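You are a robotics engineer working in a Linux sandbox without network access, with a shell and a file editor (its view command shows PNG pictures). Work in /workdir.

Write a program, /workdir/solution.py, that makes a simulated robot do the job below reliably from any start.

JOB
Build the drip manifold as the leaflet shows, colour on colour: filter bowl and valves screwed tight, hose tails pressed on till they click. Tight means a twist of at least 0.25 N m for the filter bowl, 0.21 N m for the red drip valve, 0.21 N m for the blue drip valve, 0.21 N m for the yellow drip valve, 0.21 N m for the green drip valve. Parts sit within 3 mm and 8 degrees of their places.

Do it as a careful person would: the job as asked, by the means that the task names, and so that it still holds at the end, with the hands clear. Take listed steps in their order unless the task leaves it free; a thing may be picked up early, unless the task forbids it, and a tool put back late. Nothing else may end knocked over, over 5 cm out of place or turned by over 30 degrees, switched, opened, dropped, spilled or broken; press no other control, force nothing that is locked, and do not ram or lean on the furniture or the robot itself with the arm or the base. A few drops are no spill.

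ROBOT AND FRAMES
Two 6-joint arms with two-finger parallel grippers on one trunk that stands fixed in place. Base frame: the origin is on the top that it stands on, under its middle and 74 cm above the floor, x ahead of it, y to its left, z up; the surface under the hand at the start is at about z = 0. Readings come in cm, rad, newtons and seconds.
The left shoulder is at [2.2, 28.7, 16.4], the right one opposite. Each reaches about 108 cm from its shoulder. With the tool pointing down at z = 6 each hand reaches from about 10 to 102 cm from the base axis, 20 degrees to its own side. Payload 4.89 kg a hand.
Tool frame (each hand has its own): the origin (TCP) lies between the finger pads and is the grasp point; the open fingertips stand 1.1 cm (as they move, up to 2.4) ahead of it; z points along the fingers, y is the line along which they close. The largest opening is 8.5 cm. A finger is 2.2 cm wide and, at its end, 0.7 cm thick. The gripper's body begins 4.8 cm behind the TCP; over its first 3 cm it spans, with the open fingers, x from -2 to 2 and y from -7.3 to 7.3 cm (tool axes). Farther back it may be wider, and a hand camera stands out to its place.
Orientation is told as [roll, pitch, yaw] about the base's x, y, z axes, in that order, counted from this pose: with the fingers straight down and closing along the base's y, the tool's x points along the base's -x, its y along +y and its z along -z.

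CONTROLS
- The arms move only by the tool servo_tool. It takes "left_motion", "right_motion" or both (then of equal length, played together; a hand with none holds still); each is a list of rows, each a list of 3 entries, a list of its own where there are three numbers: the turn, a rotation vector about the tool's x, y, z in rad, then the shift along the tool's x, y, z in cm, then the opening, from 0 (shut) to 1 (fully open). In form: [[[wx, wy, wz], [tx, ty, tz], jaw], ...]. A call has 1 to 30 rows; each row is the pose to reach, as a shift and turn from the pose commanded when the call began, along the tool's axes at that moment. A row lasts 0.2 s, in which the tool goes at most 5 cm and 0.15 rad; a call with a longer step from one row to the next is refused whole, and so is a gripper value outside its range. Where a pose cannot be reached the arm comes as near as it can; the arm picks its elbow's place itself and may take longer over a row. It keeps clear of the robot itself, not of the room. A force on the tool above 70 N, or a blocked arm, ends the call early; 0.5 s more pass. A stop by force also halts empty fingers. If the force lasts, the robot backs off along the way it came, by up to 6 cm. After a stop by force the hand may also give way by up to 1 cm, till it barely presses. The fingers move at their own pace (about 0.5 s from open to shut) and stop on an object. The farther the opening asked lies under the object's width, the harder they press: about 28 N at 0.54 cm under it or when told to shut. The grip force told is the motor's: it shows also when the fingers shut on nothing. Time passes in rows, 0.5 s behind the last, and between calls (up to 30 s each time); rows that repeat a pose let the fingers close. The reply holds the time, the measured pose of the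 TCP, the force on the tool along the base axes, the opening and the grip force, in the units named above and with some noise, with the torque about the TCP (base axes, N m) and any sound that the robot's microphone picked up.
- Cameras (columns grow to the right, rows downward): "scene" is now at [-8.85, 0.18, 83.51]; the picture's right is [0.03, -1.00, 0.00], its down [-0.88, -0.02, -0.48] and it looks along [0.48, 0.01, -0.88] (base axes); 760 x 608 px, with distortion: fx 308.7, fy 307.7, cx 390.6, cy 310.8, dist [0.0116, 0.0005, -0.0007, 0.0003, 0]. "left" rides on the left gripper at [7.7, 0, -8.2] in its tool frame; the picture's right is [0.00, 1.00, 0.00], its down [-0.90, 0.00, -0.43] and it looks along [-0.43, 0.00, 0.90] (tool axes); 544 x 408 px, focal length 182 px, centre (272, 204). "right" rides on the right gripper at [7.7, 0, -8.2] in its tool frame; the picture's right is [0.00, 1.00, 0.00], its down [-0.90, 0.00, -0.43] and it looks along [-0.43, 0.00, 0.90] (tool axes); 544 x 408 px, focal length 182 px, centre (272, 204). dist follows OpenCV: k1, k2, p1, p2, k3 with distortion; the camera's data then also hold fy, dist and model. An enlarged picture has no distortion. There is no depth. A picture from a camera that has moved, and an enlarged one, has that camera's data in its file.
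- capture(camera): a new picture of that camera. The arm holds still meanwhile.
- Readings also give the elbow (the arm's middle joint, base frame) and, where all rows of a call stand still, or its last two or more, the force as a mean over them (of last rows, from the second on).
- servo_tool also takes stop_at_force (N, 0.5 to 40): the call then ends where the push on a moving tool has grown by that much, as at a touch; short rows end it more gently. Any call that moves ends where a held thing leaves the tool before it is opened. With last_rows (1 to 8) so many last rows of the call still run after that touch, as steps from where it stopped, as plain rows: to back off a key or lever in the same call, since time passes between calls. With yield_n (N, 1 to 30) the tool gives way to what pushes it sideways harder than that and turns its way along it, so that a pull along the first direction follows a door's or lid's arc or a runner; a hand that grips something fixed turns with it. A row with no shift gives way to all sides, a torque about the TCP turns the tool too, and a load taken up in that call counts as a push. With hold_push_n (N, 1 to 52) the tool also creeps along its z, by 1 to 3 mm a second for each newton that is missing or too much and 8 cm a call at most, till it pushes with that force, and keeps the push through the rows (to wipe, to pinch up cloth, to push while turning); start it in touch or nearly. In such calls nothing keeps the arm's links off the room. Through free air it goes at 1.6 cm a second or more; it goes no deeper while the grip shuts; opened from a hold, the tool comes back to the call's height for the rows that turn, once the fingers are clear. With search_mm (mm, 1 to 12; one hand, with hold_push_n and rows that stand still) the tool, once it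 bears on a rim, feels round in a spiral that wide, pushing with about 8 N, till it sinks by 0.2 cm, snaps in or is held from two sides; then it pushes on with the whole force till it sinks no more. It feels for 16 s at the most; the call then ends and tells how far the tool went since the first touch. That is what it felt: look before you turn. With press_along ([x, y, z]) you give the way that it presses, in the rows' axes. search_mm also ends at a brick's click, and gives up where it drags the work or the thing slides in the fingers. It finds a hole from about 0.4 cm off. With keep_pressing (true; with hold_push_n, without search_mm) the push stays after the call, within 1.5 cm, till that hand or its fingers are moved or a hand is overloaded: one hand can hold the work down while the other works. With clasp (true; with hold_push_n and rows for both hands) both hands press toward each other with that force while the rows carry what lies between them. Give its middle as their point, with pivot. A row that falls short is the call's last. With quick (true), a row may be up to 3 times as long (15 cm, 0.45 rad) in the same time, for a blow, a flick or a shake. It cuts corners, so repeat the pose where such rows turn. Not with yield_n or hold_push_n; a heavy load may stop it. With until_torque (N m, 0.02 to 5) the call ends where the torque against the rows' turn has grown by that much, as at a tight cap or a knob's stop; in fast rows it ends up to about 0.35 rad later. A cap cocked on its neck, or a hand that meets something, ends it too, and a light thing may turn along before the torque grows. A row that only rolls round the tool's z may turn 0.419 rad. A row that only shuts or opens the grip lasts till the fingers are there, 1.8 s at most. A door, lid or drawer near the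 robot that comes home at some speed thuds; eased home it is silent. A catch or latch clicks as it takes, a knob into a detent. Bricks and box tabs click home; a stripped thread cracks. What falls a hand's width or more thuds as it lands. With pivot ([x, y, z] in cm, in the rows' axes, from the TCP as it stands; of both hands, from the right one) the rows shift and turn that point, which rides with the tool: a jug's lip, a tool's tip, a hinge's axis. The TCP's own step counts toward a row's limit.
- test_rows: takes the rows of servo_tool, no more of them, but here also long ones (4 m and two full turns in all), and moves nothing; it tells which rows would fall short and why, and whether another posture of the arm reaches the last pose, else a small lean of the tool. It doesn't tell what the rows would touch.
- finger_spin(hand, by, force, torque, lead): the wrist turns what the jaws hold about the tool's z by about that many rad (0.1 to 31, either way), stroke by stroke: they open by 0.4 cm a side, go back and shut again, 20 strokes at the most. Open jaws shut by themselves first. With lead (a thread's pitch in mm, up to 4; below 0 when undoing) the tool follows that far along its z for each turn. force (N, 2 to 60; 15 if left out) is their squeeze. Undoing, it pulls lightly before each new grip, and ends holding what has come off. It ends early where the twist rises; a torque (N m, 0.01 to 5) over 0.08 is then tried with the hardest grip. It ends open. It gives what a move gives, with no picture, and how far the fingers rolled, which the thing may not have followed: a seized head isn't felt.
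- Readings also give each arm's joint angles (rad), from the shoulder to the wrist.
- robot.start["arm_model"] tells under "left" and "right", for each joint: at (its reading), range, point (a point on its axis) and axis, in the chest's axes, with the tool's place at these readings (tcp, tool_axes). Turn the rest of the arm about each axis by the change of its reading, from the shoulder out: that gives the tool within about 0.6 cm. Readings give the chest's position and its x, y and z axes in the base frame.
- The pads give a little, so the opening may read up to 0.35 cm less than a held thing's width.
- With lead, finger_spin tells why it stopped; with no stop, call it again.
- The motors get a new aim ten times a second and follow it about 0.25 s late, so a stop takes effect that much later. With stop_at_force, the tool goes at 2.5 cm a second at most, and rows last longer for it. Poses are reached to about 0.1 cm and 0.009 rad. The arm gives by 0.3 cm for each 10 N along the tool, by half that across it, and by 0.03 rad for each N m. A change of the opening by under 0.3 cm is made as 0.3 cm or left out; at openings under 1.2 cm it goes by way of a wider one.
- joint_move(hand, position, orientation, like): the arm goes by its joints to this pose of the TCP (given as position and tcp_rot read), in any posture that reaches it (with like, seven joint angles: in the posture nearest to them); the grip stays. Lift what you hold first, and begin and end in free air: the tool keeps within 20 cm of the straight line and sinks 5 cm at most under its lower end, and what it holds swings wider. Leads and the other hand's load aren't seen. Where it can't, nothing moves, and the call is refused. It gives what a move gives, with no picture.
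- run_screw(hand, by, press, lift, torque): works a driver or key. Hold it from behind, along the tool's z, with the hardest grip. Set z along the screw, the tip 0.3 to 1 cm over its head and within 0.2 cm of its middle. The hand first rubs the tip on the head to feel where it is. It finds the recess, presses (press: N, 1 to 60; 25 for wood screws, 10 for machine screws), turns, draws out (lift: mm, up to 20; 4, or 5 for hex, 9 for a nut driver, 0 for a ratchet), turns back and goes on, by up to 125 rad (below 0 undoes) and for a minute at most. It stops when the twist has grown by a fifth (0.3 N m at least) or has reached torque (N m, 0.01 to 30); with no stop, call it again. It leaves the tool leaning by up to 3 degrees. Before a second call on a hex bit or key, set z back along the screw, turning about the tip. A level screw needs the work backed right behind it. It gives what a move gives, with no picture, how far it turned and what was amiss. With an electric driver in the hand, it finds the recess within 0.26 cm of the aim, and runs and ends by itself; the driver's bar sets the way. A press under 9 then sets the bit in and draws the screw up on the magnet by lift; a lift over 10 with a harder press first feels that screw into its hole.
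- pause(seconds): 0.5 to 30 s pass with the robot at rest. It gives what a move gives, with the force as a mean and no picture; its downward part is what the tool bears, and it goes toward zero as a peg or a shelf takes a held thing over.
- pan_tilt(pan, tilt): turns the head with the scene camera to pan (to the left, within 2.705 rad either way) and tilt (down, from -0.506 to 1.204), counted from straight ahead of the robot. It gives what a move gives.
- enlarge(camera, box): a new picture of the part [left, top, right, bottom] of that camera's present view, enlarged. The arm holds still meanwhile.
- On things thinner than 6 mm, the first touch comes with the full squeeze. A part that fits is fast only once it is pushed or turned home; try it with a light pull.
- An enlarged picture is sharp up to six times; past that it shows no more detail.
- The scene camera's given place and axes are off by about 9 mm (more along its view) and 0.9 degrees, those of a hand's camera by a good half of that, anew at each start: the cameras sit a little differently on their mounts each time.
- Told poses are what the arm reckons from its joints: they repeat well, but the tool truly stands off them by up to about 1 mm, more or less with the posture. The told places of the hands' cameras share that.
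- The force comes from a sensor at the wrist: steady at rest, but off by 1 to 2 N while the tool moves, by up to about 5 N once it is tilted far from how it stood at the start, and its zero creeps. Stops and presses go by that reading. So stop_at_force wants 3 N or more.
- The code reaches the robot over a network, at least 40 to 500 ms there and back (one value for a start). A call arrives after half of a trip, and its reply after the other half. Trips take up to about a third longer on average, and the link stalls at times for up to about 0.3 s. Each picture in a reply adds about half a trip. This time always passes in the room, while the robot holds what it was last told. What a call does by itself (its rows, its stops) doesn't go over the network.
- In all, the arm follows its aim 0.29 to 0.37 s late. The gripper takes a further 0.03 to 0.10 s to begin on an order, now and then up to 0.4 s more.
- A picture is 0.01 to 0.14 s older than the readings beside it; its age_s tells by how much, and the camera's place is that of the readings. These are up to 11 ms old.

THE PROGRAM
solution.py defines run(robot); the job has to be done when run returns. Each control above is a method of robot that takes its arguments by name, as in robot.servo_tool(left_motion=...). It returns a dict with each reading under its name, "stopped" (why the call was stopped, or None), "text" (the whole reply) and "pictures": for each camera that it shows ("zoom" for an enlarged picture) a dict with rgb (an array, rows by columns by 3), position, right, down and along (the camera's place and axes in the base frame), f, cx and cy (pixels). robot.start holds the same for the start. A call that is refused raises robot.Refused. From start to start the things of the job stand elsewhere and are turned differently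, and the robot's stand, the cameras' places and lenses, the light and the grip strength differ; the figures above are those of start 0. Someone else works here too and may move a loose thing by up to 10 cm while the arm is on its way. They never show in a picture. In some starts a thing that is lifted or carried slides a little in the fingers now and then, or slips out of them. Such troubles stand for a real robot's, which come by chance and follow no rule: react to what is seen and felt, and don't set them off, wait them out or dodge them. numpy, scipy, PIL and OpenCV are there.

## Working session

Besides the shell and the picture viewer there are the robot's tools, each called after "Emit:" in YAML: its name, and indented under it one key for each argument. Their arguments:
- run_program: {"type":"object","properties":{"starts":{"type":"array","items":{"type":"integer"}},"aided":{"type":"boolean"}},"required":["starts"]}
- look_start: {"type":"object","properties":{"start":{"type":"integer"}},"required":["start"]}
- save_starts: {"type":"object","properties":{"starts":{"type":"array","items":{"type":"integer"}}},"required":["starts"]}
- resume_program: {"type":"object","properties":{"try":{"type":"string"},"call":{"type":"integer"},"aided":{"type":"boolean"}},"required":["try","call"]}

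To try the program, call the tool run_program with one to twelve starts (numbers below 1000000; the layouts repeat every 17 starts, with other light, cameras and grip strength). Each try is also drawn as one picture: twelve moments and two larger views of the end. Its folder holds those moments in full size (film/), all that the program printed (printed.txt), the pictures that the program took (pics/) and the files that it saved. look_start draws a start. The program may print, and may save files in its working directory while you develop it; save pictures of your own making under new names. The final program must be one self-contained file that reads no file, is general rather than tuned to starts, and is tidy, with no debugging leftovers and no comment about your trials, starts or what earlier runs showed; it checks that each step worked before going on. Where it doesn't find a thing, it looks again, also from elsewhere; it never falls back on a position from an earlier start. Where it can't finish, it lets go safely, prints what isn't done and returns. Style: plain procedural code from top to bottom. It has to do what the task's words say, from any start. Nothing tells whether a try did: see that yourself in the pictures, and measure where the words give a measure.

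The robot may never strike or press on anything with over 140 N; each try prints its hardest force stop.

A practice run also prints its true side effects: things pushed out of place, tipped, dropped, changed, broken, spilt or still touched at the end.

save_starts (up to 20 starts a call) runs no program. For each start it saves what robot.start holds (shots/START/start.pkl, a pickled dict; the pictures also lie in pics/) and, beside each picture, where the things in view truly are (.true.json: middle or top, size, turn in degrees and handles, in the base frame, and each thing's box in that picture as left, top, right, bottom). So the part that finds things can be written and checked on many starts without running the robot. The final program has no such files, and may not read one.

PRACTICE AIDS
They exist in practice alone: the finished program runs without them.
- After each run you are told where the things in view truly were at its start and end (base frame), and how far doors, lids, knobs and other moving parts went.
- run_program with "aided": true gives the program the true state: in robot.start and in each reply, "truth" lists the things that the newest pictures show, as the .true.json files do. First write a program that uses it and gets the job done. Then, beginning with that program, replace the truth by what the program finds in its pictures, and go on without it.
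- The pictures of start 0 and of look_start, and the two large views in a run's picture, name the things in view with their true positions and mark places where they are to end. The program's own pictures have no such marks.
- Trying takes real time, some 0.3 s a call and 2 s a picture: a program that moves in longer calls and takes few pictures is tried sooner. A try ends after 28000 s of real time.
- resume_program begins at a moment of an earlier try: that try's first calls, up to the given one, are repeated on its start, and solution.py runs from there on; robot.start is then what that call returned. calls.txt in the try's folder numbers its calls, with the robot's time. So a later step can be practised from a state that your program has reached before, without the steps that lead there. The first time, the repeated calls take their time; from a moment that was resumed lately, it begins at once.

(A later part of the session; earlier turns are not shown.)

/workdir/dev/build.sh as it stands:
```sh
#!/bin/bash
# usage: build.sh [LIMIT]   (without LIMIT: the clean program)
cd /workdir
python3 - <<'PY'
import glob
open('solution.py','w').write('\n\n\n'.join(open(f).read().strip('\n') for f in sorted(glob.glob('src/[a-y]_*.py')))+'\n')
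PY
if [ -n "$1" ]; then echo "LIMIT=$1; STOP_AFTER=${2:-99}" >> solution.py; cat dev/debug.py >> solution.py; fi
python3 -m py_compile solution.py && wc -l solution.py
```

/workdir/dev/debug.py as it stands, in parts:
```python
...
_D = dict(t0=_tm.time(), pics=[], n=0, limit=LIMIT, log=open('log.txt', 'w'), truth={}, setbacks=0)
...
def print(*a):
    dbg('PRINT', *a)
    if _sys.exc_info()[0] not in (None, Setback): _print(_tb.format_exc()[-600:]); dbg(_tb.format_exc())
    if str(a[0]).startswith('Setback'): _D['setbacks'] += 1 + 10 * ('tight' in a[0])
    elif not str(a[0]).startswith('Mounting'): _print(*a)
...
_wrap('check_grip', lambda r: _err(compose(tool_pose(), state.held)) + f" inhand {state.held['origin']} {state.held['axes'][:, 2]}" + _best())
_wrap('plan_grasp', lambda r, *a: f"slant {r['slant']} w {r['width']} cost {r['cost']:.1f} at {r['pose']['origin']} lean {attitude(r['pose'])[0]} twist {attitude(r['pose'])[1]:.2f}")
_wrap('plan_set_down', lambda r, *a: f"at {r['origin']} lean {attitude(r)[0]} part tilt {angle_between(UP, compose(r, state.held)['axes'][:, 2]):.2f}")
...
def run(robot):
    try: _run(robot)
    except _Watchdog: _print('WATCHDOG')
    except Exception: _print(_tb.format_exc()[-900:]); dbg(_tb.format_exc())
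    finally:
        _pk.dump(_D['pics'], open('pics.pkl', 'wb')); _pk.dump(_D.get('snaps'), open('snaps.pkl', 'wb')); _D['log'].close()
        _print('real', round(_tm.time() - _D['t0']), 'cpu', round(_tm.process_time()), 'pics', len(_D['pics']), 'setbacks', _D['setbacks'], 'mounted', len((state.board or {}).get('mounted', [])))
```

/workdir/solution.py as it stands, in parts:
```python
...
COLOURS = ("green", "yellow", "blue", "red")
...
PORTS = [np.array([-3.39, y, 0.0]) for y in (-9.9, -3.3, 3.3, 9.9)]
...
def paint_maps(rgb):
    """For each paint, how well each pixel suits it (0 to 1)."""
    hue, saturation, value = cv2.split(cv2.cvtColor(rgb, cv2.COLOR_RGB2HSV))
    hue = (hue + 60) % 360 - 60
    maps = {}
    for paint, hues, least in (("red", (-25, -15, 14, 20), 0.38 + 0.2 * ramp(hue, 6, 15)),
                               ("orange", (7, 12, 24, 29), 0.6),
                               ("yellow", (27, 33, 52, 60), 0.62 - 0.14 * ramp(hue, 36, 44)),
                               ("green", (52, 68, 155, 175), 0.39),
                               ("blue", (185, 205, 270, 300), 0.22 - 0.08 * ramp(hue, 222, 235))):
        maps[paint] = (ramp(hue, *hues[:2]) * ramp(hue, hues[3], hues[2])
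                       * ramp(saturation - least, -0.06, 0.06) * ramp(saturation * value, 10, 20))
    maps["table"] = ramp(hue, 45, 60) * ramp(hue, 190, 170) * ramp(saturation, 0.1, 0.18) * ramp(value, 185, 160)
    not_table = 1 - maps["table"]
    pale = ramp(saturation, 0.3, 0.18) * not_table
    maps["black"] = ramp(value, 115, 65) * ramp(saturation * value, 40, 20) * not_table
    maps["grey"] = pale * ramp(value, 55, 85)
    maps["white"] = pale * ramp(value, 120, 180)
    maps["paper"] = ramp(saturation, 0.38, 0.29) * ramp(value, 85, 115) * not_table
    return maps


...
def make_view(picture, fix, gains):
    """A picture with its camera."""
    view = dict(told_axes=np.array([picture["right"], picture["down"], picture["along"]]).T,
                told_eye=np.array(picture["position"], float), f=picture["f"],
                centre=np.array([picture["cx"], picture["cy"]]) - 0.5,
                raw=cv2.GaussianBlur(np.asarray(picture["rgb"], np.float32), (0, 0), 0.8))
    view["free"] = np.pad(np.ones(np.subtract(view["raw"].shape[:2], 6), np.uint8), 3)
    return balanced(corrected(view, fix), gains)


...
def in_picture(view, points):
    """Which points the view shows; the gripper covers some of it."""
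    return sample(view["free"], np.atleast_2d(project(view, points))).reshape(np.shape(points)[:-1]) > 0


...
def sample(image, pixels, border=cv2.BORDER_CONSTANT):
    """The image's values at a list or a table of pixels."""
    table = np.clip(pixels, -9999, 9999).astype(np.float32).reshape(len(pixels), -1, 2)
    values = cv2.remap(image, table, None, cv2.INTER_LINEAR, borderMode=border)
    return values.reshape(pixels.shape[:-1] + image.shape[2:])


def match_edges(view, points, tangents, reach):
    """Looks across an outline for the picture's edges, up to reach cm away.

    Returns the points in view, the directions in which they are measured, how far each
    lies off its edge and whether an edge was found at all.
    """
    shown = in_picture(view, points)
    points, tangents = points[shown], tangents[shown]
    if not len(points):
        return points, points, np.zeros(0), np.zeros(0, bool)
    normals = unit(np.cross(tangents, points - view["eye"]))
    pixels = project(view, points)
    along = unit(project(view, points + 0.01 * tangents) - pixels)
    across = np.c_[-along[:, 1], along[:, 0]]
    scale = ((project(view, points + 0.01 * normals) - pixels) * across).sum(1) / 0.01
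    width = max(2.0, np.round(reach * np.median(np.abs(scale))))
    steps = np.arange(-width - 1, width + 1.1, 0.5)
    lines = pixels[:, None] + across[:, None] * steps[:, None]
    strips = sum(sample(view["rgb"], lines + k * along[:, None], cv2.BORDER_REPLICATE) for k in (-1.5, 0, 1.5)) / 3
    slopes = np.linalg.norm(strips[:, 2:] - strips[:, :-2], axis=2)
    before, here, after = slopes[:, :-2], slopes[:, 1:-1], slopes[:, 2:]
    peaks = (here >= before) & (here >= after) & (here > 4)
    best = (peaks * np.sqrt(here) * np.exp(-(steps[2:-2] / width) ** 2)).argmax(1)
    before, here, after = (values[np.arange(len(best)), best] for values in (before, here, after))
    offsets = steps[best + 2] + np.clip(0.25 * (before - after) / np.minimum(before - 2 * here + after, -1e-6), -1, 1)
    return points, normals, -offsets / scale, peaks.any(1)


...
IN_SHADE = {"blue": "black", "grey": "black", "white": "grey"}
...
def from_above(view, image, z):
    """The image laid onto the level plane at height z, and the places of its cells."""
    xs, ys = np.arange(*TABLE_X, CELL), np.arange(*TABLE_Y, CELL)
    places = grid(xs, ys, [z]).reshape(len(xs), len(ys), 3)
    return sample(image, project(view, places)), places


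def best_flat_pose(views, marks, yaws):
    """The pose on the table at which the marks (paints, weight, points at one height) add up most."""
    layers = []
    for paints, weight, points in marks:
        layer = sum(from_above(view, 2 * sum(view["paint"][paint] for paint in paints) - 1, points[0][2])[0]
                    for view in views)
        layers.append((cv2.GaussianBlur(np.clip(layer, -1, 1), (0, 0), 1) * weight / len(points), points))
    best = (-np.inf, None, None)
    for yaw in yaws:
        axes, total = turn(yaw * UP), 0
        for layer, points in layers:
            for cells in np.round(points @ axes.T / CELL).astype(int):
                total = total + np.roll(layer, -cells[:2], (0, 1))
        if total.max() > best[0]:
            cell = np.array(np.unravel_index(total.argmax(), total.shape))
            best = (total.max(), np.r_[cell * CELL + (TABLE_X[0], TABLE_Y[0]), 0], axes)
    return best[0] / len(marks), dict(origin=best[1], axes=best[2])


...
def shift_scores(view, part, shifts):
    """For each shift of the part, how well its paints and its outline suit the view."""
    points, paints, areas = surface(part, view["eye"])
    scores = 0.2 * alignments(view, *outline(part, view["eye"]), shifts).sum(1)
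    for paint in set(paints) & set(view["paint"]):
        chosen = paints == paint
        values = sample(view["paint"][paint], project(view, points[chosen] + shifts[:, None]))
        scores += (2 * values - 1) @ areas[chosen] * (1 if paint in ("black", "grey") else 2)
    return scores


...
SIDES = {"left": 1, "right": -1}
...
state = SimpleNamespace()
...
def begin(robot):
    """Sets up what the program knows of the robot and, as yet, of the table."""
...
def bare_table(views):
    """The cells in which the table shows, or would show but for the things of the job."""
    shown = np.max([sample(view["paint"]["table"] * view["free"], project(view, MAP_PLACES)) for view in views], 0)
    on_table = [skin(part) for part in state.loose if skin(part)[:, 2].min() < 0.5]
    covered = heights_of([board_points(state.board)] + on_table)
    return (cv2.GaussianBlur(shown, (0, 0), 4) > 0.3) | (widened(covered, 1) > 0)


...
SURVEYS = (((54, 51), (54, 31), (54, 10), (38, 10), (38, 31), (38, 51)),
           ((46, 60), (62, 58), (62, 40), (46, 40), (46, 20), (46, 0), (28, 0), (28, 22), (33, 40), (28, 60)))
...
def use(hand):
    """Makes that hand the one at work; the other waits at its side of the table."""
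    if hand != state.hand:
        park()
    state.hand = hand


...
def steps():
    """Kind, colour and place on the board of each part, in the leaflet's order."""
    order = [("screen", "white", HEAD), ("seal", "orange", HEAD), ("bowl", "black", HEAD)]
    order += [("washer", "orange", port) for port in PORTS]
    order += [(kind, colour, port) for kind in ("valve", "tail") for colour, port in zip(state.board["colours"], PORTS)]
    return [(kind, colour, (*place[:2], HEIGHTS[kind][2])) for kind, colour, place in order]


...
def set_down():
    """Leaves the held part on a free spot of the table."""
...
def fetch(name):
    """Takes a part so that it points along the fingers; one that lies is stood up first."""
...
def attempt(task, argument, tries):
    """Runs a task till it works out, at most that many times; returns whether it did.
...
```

View /workdir/pics/a.png

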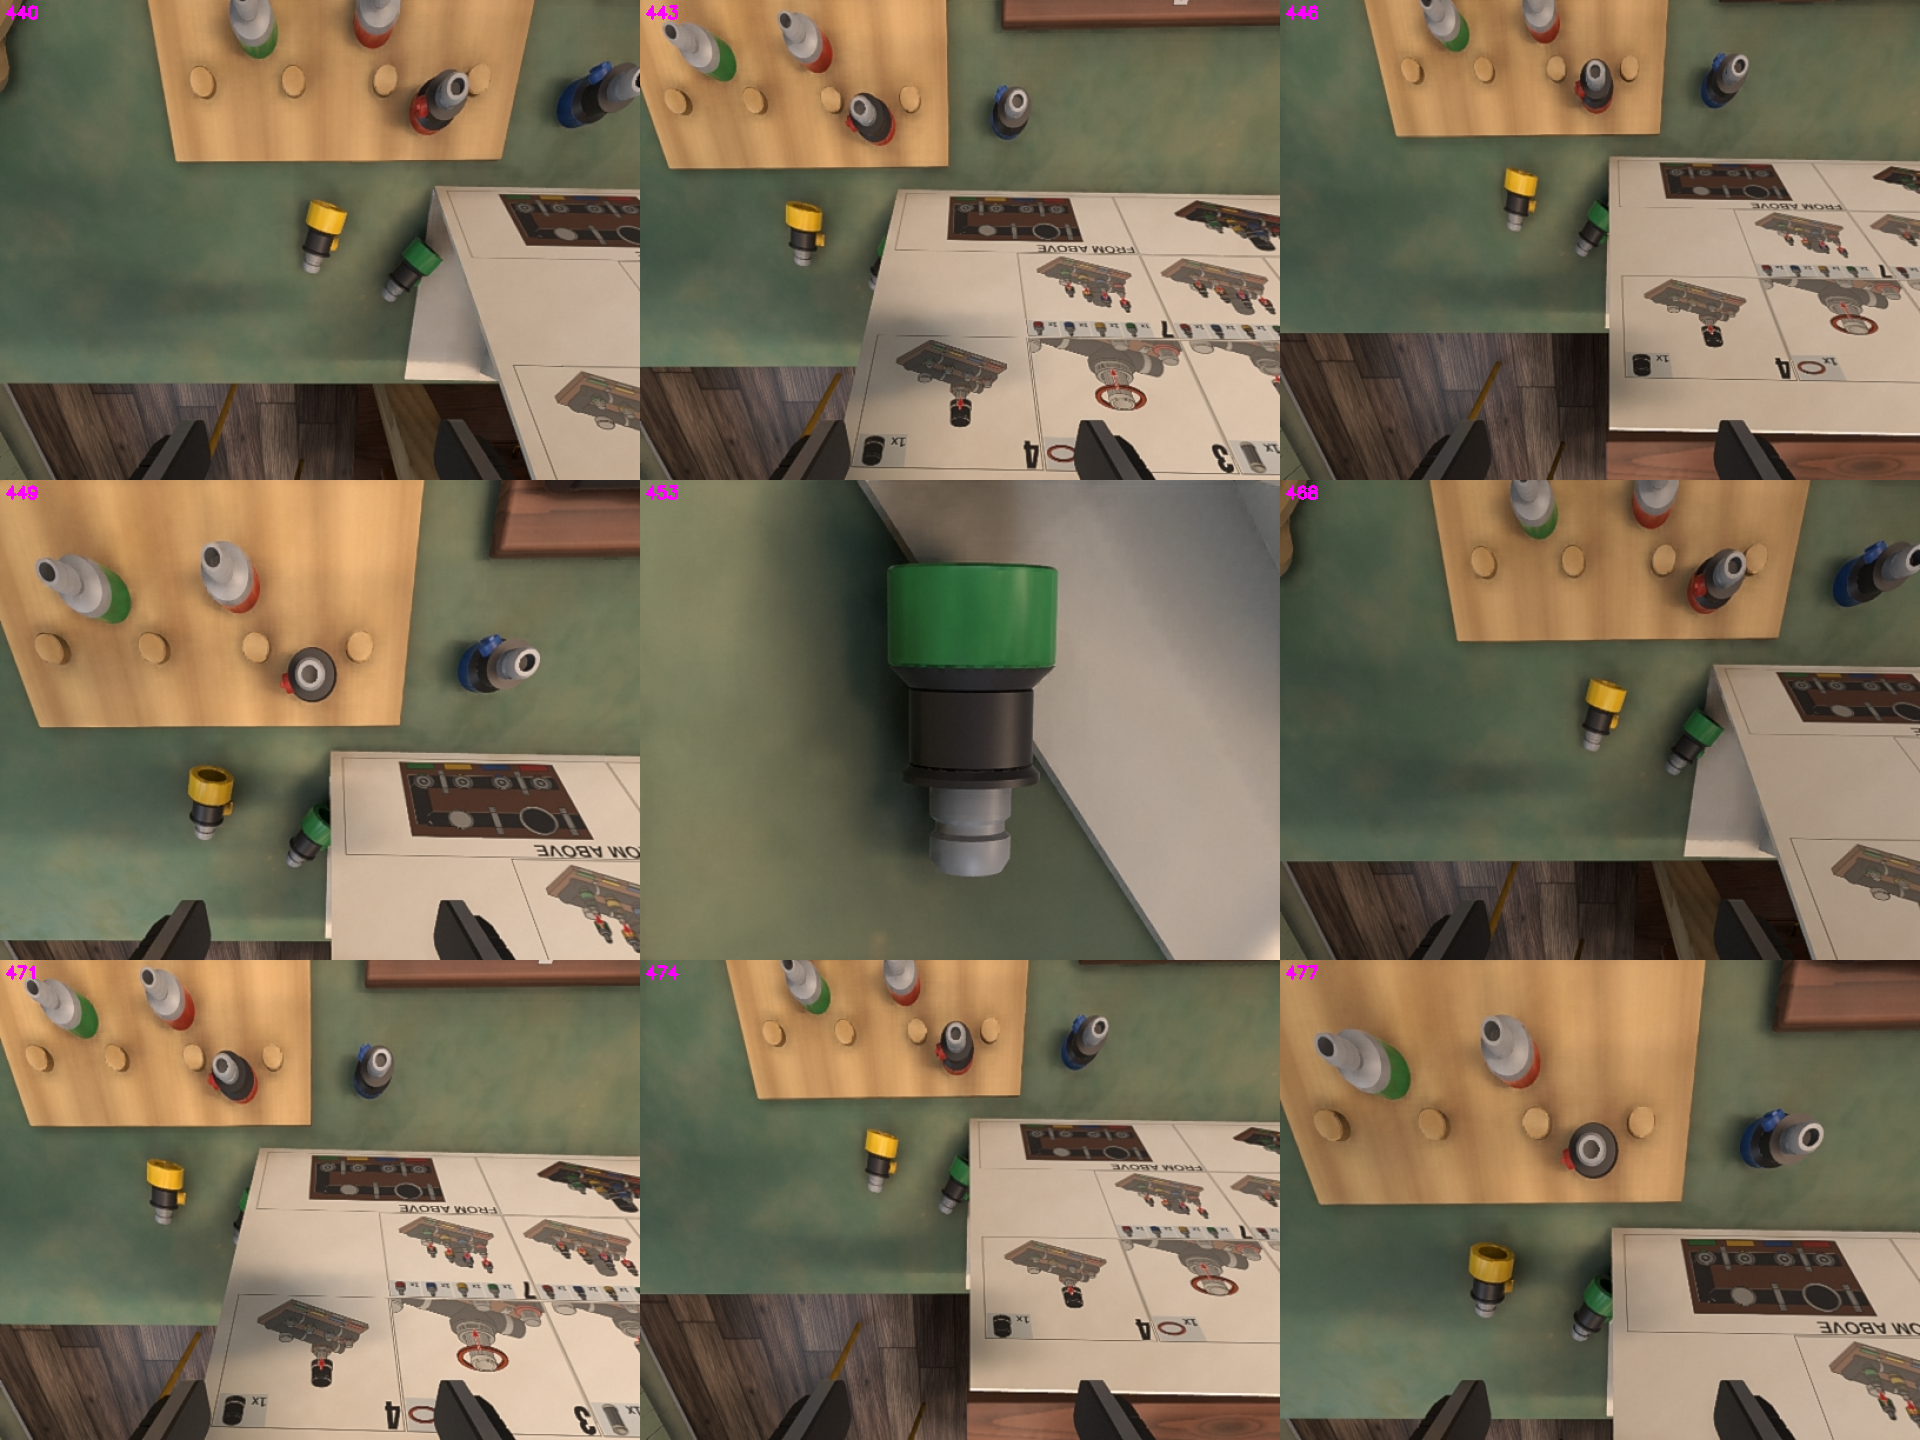

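```bash
cd /workdir; cat dev/xbuild.sh; cat dev/xh.py; cat dev/x5.py; cat dev/ed.py; cat dev/t9.py | head -40; grep -n '"paint"\]\|"raw"\]' src/*.py
```

```text
#!/bin/bash
cd /workdir; dev/build.sh >/dev/null; cat $1 >> solution.py; echo "LIMIT=$2" >> solution.py; cat dev/debug.py >> solution.py; python3 -m py_compile solution.py
def T(name):
    r=command('capture',camera='scene'); L=[t for t in r['truth'] if t['name']==name]
    if not L: r=command('capture',camera='left'); L=[t for t in r['truth'] if t['name']==name]
    return L[0]
def shots(name='seal'):
    look_at(tool_pose()['origin']-1.5*UP,3.5); t=[(t['centre'],t['tilt']) for t in _D['last'] if name in t['name']]; dbg('TRUE',t); return np.array(t[0][0]) if t else np.zeros(3)
def play(poses,gaps,**k):
    s=tool_pose(); return servo([rows_through(s,[p],g)[0] for p,g in zip(poses,np.broadcast_to(gaps,len(poses)))],**k)
def init(robot):
    begin(robot)
    for hand in SIDES: use(hand)
    park(); state.hand='left'
    return np.array(T('filter seal')['centre'])+[0.03,0.03,-0.02],{49.3:0,49.0:1,42.7:2}.get(T('filter screen')['centre'][0],3)
def down(X,tipz,yaw=0):
    P=upright_pose([*X[:2],tipz+tip_ahead(5.6)],yaw)
    move(backed(P,3),6.8); move(P,guard=5); set_gap(5.9); return P
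def T(name):
    r=command('capture',camera='scene'); L=[t for t in r['truth'] if t['name']==name]
    if not L: r=command('capture',camera='left'); L=[t for t in r['truth'] if t['name']==name]
    return L[0]
def shots(name='seal'):
    look_at(tool_pose()['origin']-1.5*UP,3.5); t=[(t['centre'],t['tilt']) for t in _D['last'] if name in t['name']]; dbg('TRUE',t); return np.array(t[0][0]) if t else np.zeros(3)
def play(poses,gaps,**k):
    s=tool_pose(); return servo([rows_through(s,[p],g)[0] for p,g in zip(poses,np.broadcast_to(gaps,len(poses)))],**k)
def init(robot):
    begin(robot)
    for hand in SIDES: use(hand)
    park(); state.hand='left'
    return np.array(T('filter seal')['centre'])+[0.03,0.03,-0.02],{49.3:0,49.0:1,42.7:2}.get(T('filter screen')['centre'][0],3)
def down(X,tipz,yaw=0):
    P=upright_pose([*X[:2],tipz+tip_ahead(5.6)],yaw)
    move(backed(P,3),6.8); move(P,guard=5); set_gap(5.9); return P
def run(robot):
    X,mode=init(robot); move(upright_pose(X+15*UP,0)); out=[]
    P=down(X,1.05)
    for k,g in enumerate([5.5,5.47,5.53,5.44,5.56,5.41]*4):
        n=(1,4,2,10)[k//6]
        set_gap(g); command('pause',seconds=0.5); f,w=reading('finger_force'),reading('finger_gap')
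        play([backed(P,d) for d in np.linspace(0,1.1,n+1)[1:]],g); command('pause',seconds=2); C=shots()
        out.append(f"n{n} c{g} w{w} f{f} > w{reading('finger_gap')} f{reading('finger_force')} z{C[2]}")
        if C[2]<2.3: set_gap(6.8)
        move(P,guard=4,step=0.4); set_gap(6.4); set_gap(5.9)
    dbg('RESULT','\n'+'\n'.join(' | '.join(out[i:i+3]) for i in range(0,24,3)))
def sub(name, old, new, count=1):
    import glob
    path=glob.glob('/workdir/src/'+name+'_*.py')[0] if len(name)==1 else name
    s=open(path).read()
    assert s.count(old)>=1, ('missing', path, old)
    assert count!=1 or s.count(old)==1, ('multi', old)
    open(path,'w').write(s.replace(old,new))
def setfn(name, fn, new):
    import glob,re
    path=glob.glob('/workdir/src/'+name+'_*.py')[0]
    s=open(path).read()
    m=re.search(r'^def '+fn+r'\(.*?(?=\n\n\n|\Z)', s, re.S|re.M)
    assert m, fn
    open(path,'w').write(s[:m.start()]+new.strip('\n')+s[m.end():])
# offline planner test on the scans of run 009
from lib import *
import lib
FIX=pickle.load(open('dev/fix9.pkl','rb')); ims=[]; lab=[]
start=pickle.load(open('shots/0/start.pkl','rb'))
lib.reachable=lambda poses: all(np.linalg.norm(backed(p,24.2)['origin'][:2]-state.bases[state.hand])>25.4 for p in poses)
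def setpose(p,gap):
    h=state.hand; state.readings[h+'_position']=p['origin']; state.readings[h+'_tcp_rot']=Rotation.from_matrix(p['axes']@DOWN).as_euler('xyz'); state.readings[h+'_finger_gap']=gap
try: W=pickle.load(open('dev/w10.pkl','rb'))
except Exception: W={}
for s in [int(a) for a in sys.argv[1:]] or S9:
    begin(SimpleNamespace(start=start)); t0=time.time()
    if s not in W:
        P=load(s,'009')[:12]; V=[make_view(p,FIX[s,p['cam']]) for p in P]; state.board=FIX[s,'board']; state.leaflet=detect_leaflet(V)
        state.loose=[dict(solid(k,c,-50*UP,np.eye(3)),likeness=0) for k,c,_ in steps()]; take_stock(V); state.bare=bare_table(V); T=truths(P); out=[]
        for p in state.loose:
            sh=[v for v in V if in_picture(v,middle(p))]; p.update(refined(p,sh,True))
            t=min([t for t in T if kc(t['name'])==name_of(p)],key=lambda t:np.linalg.norm(middle(p)-t['centre'])); e=np.linalg.norm(middle(p)-t['centre']); dt=np.degrees(angle_between(UP,p['axes'][:,2]))-t['tilt']
            if e>0.3 or abs(dt)>4: out.append((name_of(p),round(e,2),round(dt)))
            if p['kind']=='valve':
                p['lever']=lever_direction(p,sh)
                if t['tilt']<3: out.append('L%d'%((np.degrees(np.arctan2(p['lever'][1],p['lever'][0]))-t['yaw']+90+180)%360-180))
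        print(s,round(time.time()-t0),out); W[s]=(state.board,state.leaflet,state.loose,state.bare); pickle.dump(W,open('dev/w10.pkl','wb'))
    state.board,state.leaflet,loose,state.bare=pickle.loads(pickle.dumps(W[s])); state.loose=list(loose); out=[]; t0=time.time()
    im=cv2.applyColorMap(np.uint8(np.clip(height_map()*20,0,255)),cv2.COLORMAP_VIRIDIS)[...,::-1].copy()
    for step,p in zip(steps(),loose):
        state.hand='left' if p['origin'][1]>18 else 'right'; txt=p['colour'][0]+p['kind'][0]
        for k in range(4):
            try:
                g=plan_grasp(p,wall_grasps if p["kind"]=="seal" else grasps); txt+=f" {g['slant']}w{g['width']}/{np.linalg.norm(attitude(g['pose'])[0]):.2f}/c{g['cost']:.1f}"
                state.loose=[o for o in state.loose if o is not p]; setpose(g['pose'],g['width']); state.held=relative(g['pose'],solid(*name_of(p),p['origin'],p['axes']))
                if held_slant()<END_ON: plan_placing(place_of(step,HEIGHTS[step[0]][1])); break
                d=plan_set_down(); p=compose(d,state.held); txt+=f" ->({middle(p)[0]:.0f},{middle(p)[1]:.0f},t{angle_between(p['axes'][:,2],UP):.2f})"
                if p['axes'][2,2]>0.9: p=solid(*name_of(p),p['origin']*(1,1,0),np.eye(3))
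                state.loose.append(p); state.held=None
                a,b=(tuple(int(v) for v in cells(x))[::-1] for x in (d['origin'],backed(d,15)['origin'])); cv2.circle(im,a,5,(255,0,0),-1); cv2.line(im,a,b,(255,0,0),2)
            except Setback as e: txt+=' FAIL '+str(e); break
        state.held=None; state.board['mounted'].append(step)
        if k or g['cost']>1 or 'FAIL' in txt: out.append(txt)
    print(s,s%17,round(time.time()-t0),' | '.join(out),flush=True); ims.append(im[::-1,::-1]); lab.append(s)
src/b_edges.py:42:    view["free"] = np.pad(np.ones(np.subtract(view["raw"].shape[:2], 6), np.uint8), 3)
src/b_edges.py:53:    rgb = np.float32(view["raw"] * gains)
src/b_edges.py:190:            colours.append(sample(view["raw"], project(view, points))[(paints == "grey") & in_picture(view, points)])
src/c_find.py:24:        layer = sum(from_above(view, 2 * sum(view["paint"][paint] for paint in paints) - 1, points[0][2])[0]
src/c_find.py:50:    colours = [max(COLOURS, key=lambda colour: sample(view["paint"][colour], pixels).sum())
src/c_find.py:77:    for paint in set(paints) & set(view["paint"]):
src/c_find.py:79:        values = sample(view["paint"][paint], project(view, points[chosen] + shifts[:, None]))
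src/c_find.py:88:    for paint in set(paints) & set(view["paint"]):
src/c_find.py:91:        suits = np.maximum(sample(view["paint"][paint], pixels),
src/c_find.py:92:                           sample(view["paint"][IN_SHADE.get(paint, paint)], pixels) / 3)
src/c_find.py:105:    layer, places = from_above(view, blanked(view, view["paint"][colour] * view["free"], scenery), 2)
src/c_find.py:169:            coloured = sample(view["paint"][valve["colour"]], project(view, knob))
src/e_plan.py:50:    shown = np.max([sample(view["paint"]["table"] * view["free"], project(view, MAP_PLACES)) for view in views], 0)
```

```bash
cd /workdir; cp -r src /tmp/src_v37; cp solution.py /tmp/solution_v37.py; python3 - <<'E'
import sys; sys.path.insert(0,'dev'); from ed import *
sub('b','how well each pixel suits it (0 to 1)."""','how well each pixel suits it (0 to 255)."""')
sub('b','    return maps\n','    return {paint: np.uint8(np.round(255 * image)) for paint, image in maps.items()}\n')
sub('b','''                centre=np.array([picture["cx"], picture["cy"]]) - 0.5,
                raw=cv2.GaussianBlur(np.asarray(picture["rgb"], np.float32), (0, 0), 0.8))''','''                centre=np.array([picture["cx"], picture["cy"]]) - 0.5, raw=np.array(picture["rgb"], np.uint8))''')
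sub('b','rgb = np.float32(view["raw"] * gains)','rgb = cv2.GaussianBlur(np.float32(view["raw"] * gains), (0, 0), 0.8)')
sub('b','''def match_edges(''','''def paint_at(view, paint, points):
    """How well the view suits the paint at the points (0 to 1)."""
    return sample(view["paint"][paint], project(view, points)) / 255


def match_edges(''')
sub('c','''        layer = sum(from_above(view, 2 * sum(view["paint"][paint] for paint in paints) - 1, points[0][2])[0]''','''        layer = sum(from_above(view, 2 * sum(view["paint"][paint] / 255 for paint in paints) - 1, points[0][2])[0]''')
sub('c','''    colours = [max(COLOURS, key=lambda colour: sample(view["paint"][colour], pixels).sum())
               for pixels in (project(view, to_world(board, patch_points(port))) for port in PORTS)]''','''    colours = [max(COLOURS, key=lambda colour: paint_at(view, colour, to_world(board, patch_points(port))).sum())
               for port in PORTS]''')
sub('c','''np.clip(layer, -1, 1), (0, 0), 1)''','''np.float32(np.clip(layer, -1, 1)), (0, 0), 1)''')
sub('c','''sample(view["paint"][paint], project(view, points[chosen] + shifts[:, None]))''','''paint_at(view, paint, points[chosen] + shifts[:, None])''')
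sub('c','''        chosen = paints == paint
        pixels, shown = project(view, points[chosen]), areas[chosen] * in_picture(view, points[chosen])
        suits = np.maximum(sample(view["paint"][paint], pixels),
                           sample(view["paint"][IN_SHADE.get(paint, paint)], pixels) / 3)''','''        face = points[paints == paint]
        shown = areas[paints == paint] * in_picture(view, face)
        suits = np.maximum(paint_at(view, paint, face), paint_at(view, IN_SHADE.get(paint, paint), face) / 3)''')
sub('c','''view["paint"][colour] * view["free"], scenery), 2)''','''view["paint"][colour] * view["free"], scenery) / 255, 2)''')
sub('c','''            coloured = sample(view["paint"][valve["colour"]], project(view, knob))
            total += (coloured - np.where(before_nut, 1, 0.4)) @ shown''','''            total += (paint_at(view, valve["colour"], knob) - np.where(before_nut, 1, 0.4)) @ shown''')
sub('e','''(cv2.GaussianBlur(shown, (0, 0), 4) > 0.3)''','''(cv2.GaussianBlur(shown / 255, (0, 0), 4) > 0.3)''')
s=open('dev/debug.py').read()
s=s.replace("'setbacks', _D['setbacks'],","'rssMB', __import__('resource').getrusage(0).ru_maxrss >> 10, 'setbacks', _D['setbacks'],")
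s=s.replace('''f"slant {r['slant']} w {r['width']}''','''f"slant {r['slant']} depth {r.get('depth')} w {r['width']}''')
open('dev/debug.py','w').write(s)
E
cat > dev/x6.py <<'E'
def run(robot):
    begin(robot)
    for hand in SIDES: use(hand)
    attempt(get_bearings, SURVEYS[0], 1)
    step=[s for s in steps() if s[:2]==('valve','green')][0]
    state.tried, state.bumps, state.cramped, state.placed = [], [], [], False
    def go(step):
        if state.held: set_down()
        fetch(step[:2])
    print('RESULT', attempt(go, step, 4))
E
dev/xbuild.sh dev/x6.py 900; wc -l solution.py
```

```text
1826 solution.py
```

Emit:
run_program:
  starts: [312,176,193,210]
  aided: true

```text
start 312: the program ran to its end; ended at 196 s after 112 calls; force stops 0; side effects: drip valve green is still touched; picture: runs/038_start312/film.png
truly, at the start (base frame, cm): manifold board middle [32.5, 12.7, 4.0], turned -91.0 degrees; filter seal middle [44.0, 34.0, 1.9], turned -89.0 degrees; filter screen middle [51.3, 42.6, 2.8], turned -19.0 degrees; valve washer middle [35.9, 41.3, 1.9], turned -89.0 degrees; valve washer middle [36.0, 33.8, 1.9], turned -89.0 degrees; valve washer middle [28.9, 41.2, 1.9], turned -89.0 degrees; valve washer middle [29.0, 33.7, 1.9], turned -89.0 degrees; red drip valve middle [46.5, -11.0, 3.8], turned 16.0 degrees; red hose tail middle [41.4, -15.6, 3.4], turned 12.0 degrees; blue drip valve middle [45.9, 0.9, 2.9], turned -49.0 degrees; blue hose tail middle [34.5, -35.8, 1.5], turned -10.0 degrees; yellow drip valve middle [55.9, -19.5, 1.4], turned 62.0 degrees; yellow hose tail middle [29.0, -16.1, 3.4], turned -33.0 degrees; green drip valve middle [59.0, -11.3, 1.4], turned 42.0 degrees; green hose tail middle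 [41.9, -23.9, 3.4], turned 109.0 degrees; manifold leaflet middle [61.7, 11.2, 13.3], turned -91.0 degrees
truly, at the end (base frame, cm): manifold board middle [32.5, 12.7, 4.0], turned -91.0 degrees; filter seal middle [44.0, 34.0, 1.9], turned -89.0 degrees; filter screen middle [51.3, 42.6, 2.8], turned -19.0 degrees; valve washer middle [35.9, 41.3, 1.9], turned -89.0 degrees; valve washer middle [36.0, 33.8, 1.9], turned -89.0 degrees; valve washer middle [29.0, 33.7, 1.9], turned -89.0 degrees; red drip valve middle [46.5, -11.0, 3.8], turned 16.0 degrees; red hose tail middle [41.4, -15.6, 3.4], turned 12.0 degrees; blue drip valve middle [45.9, 0.9, 2.9], turned -49.0 degrees; blue hose tail middle [34.5, -35.8, 1.5], turned -10.0 degrees; yellow drip valve middle [55.9, -19.5, 1.4], turned 62.0 degrees; yellow hose tail middle [29.0, -16.1, 3.4], turned -33.0 degrees; green drip valve middle [61.1, -30.2, 5.9], turned 153.0 degrees; green hose tail middle [41.9, -23.9, 3.4], turned 109.0 degrees; valve parts board middle [33.3, -18.0, 0.9], turned -90.0 degrees; filter parts board middle [32.3, 42.2, 1.1], turned -89.0 degrees
RESULT True
real 161 cpu 21 pics 27 rssMB 307 setbacks 0 mounted 0

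start 176: the program ran to its end; ended at 221 s after 112 calls; force stops 0; side effects: drip valve green is still touched; picture: runs/038_start176/film.png
truly, at the start (base frame, cm): manifold board middle [32.5, 12.7, 4.0], turned -91.0 degrees; filter seal middle [44.0, 34.0, 1.9], turned -89.0 degrees; filter screen middle [51.3, 42.6, 2.8], turned -19.0 degrees; valve washer middle [35.9, 41.3, 1.9], turned -89.0 degrees; valve washer middle [36.0, 33.8, 1.9], turned -89.0 degrees; valve washer middle [28.9, 41.2, 1.9], turned -89.0 degrees; valve washer middle [29.0, 33.7, 1.9], turned -89.0 degrees; filter bowl middle [32.3, 54.9, 4.3], turned 140.0 degrees; red drip valve middle [46.5, -11.0, 3.8], turned 16.0 degrees; red hose tail middle [41.4, -15.6, 3.4], turned 12.0 degrees; blue drip valve middle [45.9, 0.9, 2.9], turned -49.0 degrees; blue hose tail middle [34.5, -35.8, 1.5], turned -10.0 degrees; yellow drip valve middle [55.9, -19.5, 1.4], turned 62.0 degrees; yellow hose tail middle [29.0, -16.1, 3.4], turned -33.0 degrees; green drip valve middle [59.0, -11.3, 1.4], turned 42.0 degrees; green hose tail middle [41.9, -23.9, 3.4], turned 109.0 degrees
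truly, at the end (base frame, cm): manifold board middle [32.5, 12.7, 4.0], turned -91.0 degrees; filter seal middle [44.0, 34.0, 1.9], turned -89.0 degrees; filter screen middle [51.3, 42.6, 2.8], turned -19.0 degrees; valve washer middle [35.9, 41.3, 1.9], turned -89.0 degrees; valve washer middle [36.0, 33.8, 1.9], turned -89.0 degrees; valve washer middle [28.9, 41.2, 1.9], turned -89.0 degrees; valve washer middle [29.0, 33.7, 1.9], turned -89.0 degrees; filter bowl middle [32.3, 54.9, 4.3], turned 140.0 degrees; red drip valve middle [46.5, -11.0, 3.8], turned 16.0 degrees; red hose tail middle [41.4, -15.6, 3.4], turned 12.0 degrees; blue drip valve middle [45.9, 0.9, 2.9], turned -49.0 degrees; blue hose tail middle [34.5, -35.8, 1.5], turned -10.0 degrees; yellow drip valve middle [55.9, -19.5, 1.4], turned 62.0 degrees; yellow hose tail middle [29.0, -16.1, 3.4], turned -33.0 degrees; green drip valve middle [61.2, -30.2, 5.9], turned 152.0 degrees; green hose tail middle [41.9, -23.9, 3.4], turned 109.0 degrees
RESULT True
real 218 cpu 57 pics 27 rssMB 308 setbacks 0 mounted 0

start 193: the program ran to its end; ended at 176 s after 112 calls; force stops 0; side effects: drip valve green is still touched; picture: runs/038_start193/film.png
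truly, at the start (base frame, cm): manifold board middle [32.5, 12.7, 4.0], turned -91.0 degrees; filter seal middle [44.0, 34.0, 1.9], turned -89.0 degrees; filter screen middle [51.3, 42.6, 2.8], turned -19.0 degrees; valve washer middle [35.9, 41.3, 1.9], turned -89.0 degrees; valve washer middle [36.0, 33.8, 1.9], turned -89.0 degrees; valve washer middle [28.9, 41.2, 1.9], turned -89.0 degrees; valve washer middle [29.0, 33.7, 1.9], turned -89.0 degrees; red drip valve middle [46.5, -11.0, 3.8], turned 16.0 degrees; red hose tail middle [41.4, -15.6, 3.4], turned 12.0 degrees; blue drip valve middle [45.9, 0.9, 2.9], turned -49.0 degrees; blue hose tail middle [34.5, -35.8, 1.5], turned -10.0 degrees; yellow drip valve middle [55.9, -19.5, 1.4], turned 62.0 degrees; yellow hose tail middle [29.0, -16.1, 3.4], turned -33.0 degrees; green drip valve middle [59.0, -11.3, 1.4], turned 42.0 degrees; green hose tail middle [41.9, -23.9, 3.4], turned 109.0 degrees; manifold leaflet middle [61.7, 11.2, 13.3], turned -91.0 degrees
truly, at the end (base frame, cm): manifold board middle [32.5, 12.7, 4.0], turned -91.0 degrees; filter seal middle [44.0, 34.0, 1.9], turned -89.0 degrees; filter screen middle [51.3, 42.6, 2.8], turned -19.0 degrees; valve washer middle [35.9, 41.3, 1.9], turned -89.0 degrees; valve washer middle [36.0, 33.8, 1.9], turned -89.0 degrees; valve washer middle [29.0, 33.7, 1.9], turned -89.0 degrees; red drip valve middle [46.5, -11.0, 3.8], turned 16.0 degrees; red hose tail middle [41.4, -15.6, 3.4], turned 12.0 degrees; blue drip valve middle [45.9, 0.9, 2.9], turned -49.0 degrees; blue hose tail middle [34.5, -35.8, 1.5], turned -10.0 degrees; yellow drip valve middle [55.9, -19.5, 1.4], turned 62.0 degrees; yellow hose tail middle [29.0, -16.1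, 3.4], turned -33.0 degrees; green drip valve middle [61.1, -30.5, 5.9], turned 155.0 degrees; green hose tail middle [41.9, -23.9, 3.4], turned 109.0 degrees; valve parts board middle [33.3, -18.0, 0.9], turned -90.0 degrees; filter parts board middle [32.3, 42.2, 1.1], turned -89.0 degrees
RESULT True
real 147 cpu 23 pics 27 rssMB 307 setbacks 0 mounted 0

start 210: the program ran to its end; ended at 219 s after 112 calls; force stops 0; side effects: drip valve green is still touched; picture: runs/038_start210/film.png
truly, at the start (base frame, cm): manifold board middle [32.5, 12.7, 4.0], turned -91.0 degrees; filter seal middle [44.0, 34.0, 1.9], turned -89.0 degrees; filter screen middle [51.3, 42.6, 2.8], turned -19.0 degrees; valve washer middle [35.9, 41.3, 1.9], turned -89.0 degrees; valve washer middle [36.0, 33.8, 1.9], turned -89.0 degrees; valve washer middle [28.9, 41.2, 1.9], turned -89.0 degrees; valve washer middle [29.0, 33.7, 1.9], turned -89.0 degrees; red drip valve middle [46.5, -11.0, 3.8], turned 16.0 degrees; red hose tail middle [41.4, -15.6, 3.4], turned 12.0 degrees; blue drip valve middle [45.9, 0.9, 2.9], turned -49.0 degrees; blue hose tail middle [34.5, -35.8, 1.5], turned -10.0 degrees; yellow drip valve middle [55.9, -19.5, 1.4], turned 62.0 degrees; yellow hose tail middle [29.0, -16.1, 3.4], turned -33.0 degrees; green drip valve middle [59.0, -11.3, 1.4], turned 42.0 degrees; green hose tail middle [41.9, -23.9, 3.4], turned 109.0 degrees; manifold leaflet middle [61.7, 11.2, 13.3], turned -91.0 degrees
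truly, at the end (base frame, cm): manifold board middle [32.5, 12.7, 4.0], turned -91.0 degrees; filter seal middle [44.0, 34.0, 1.9], turned -89.0 degrees; filter screen middle [51.3, 42.6, 2.8], turned -19.0 degrees; valve washer middle [35.9, 41.3, 1.9], turned -89.0 degrees; valve washer middle [36.0, 33.8, 1.9], turned -89.0 degrees; valve washer middle [29.0, 33.7, 1.9], turned -89.0 degrees; red drip valve middle [46.5, -11.0, 3.8], turned 16.0 degrees; red hose tail middle [41.4, -15.6, 3.4], turned 12.0 degrees; blue drip valve middle [45.9, 0.9, 2.9], turned -49.0 degrees; blue hose tail middle [34.5, -35.8, 1.5], turned -10.0 degrees; yellow drip valve middle [55.9, -19.5, 1.4], turned 62.0 degrees; yellow hose tail middle [29.0, -16.1, 3.4], turned -33.0 degrees; green drip valve middle [61.2, -30.3, 5.9], turned 150.0 degrees; green hose tail middle [41.9, -23.9, 3.4], turned 109.0 degrees; valve parts board middle [33.3, -18.0, 0.9], turned -90.0 degrees; filter parts board middle [32.3, 42.2, 1.1], turned -89.0 degrees
RESULT True
real 193 cpu 30 pics 27 rssMB 309 setbacks 0 mounted 0
```

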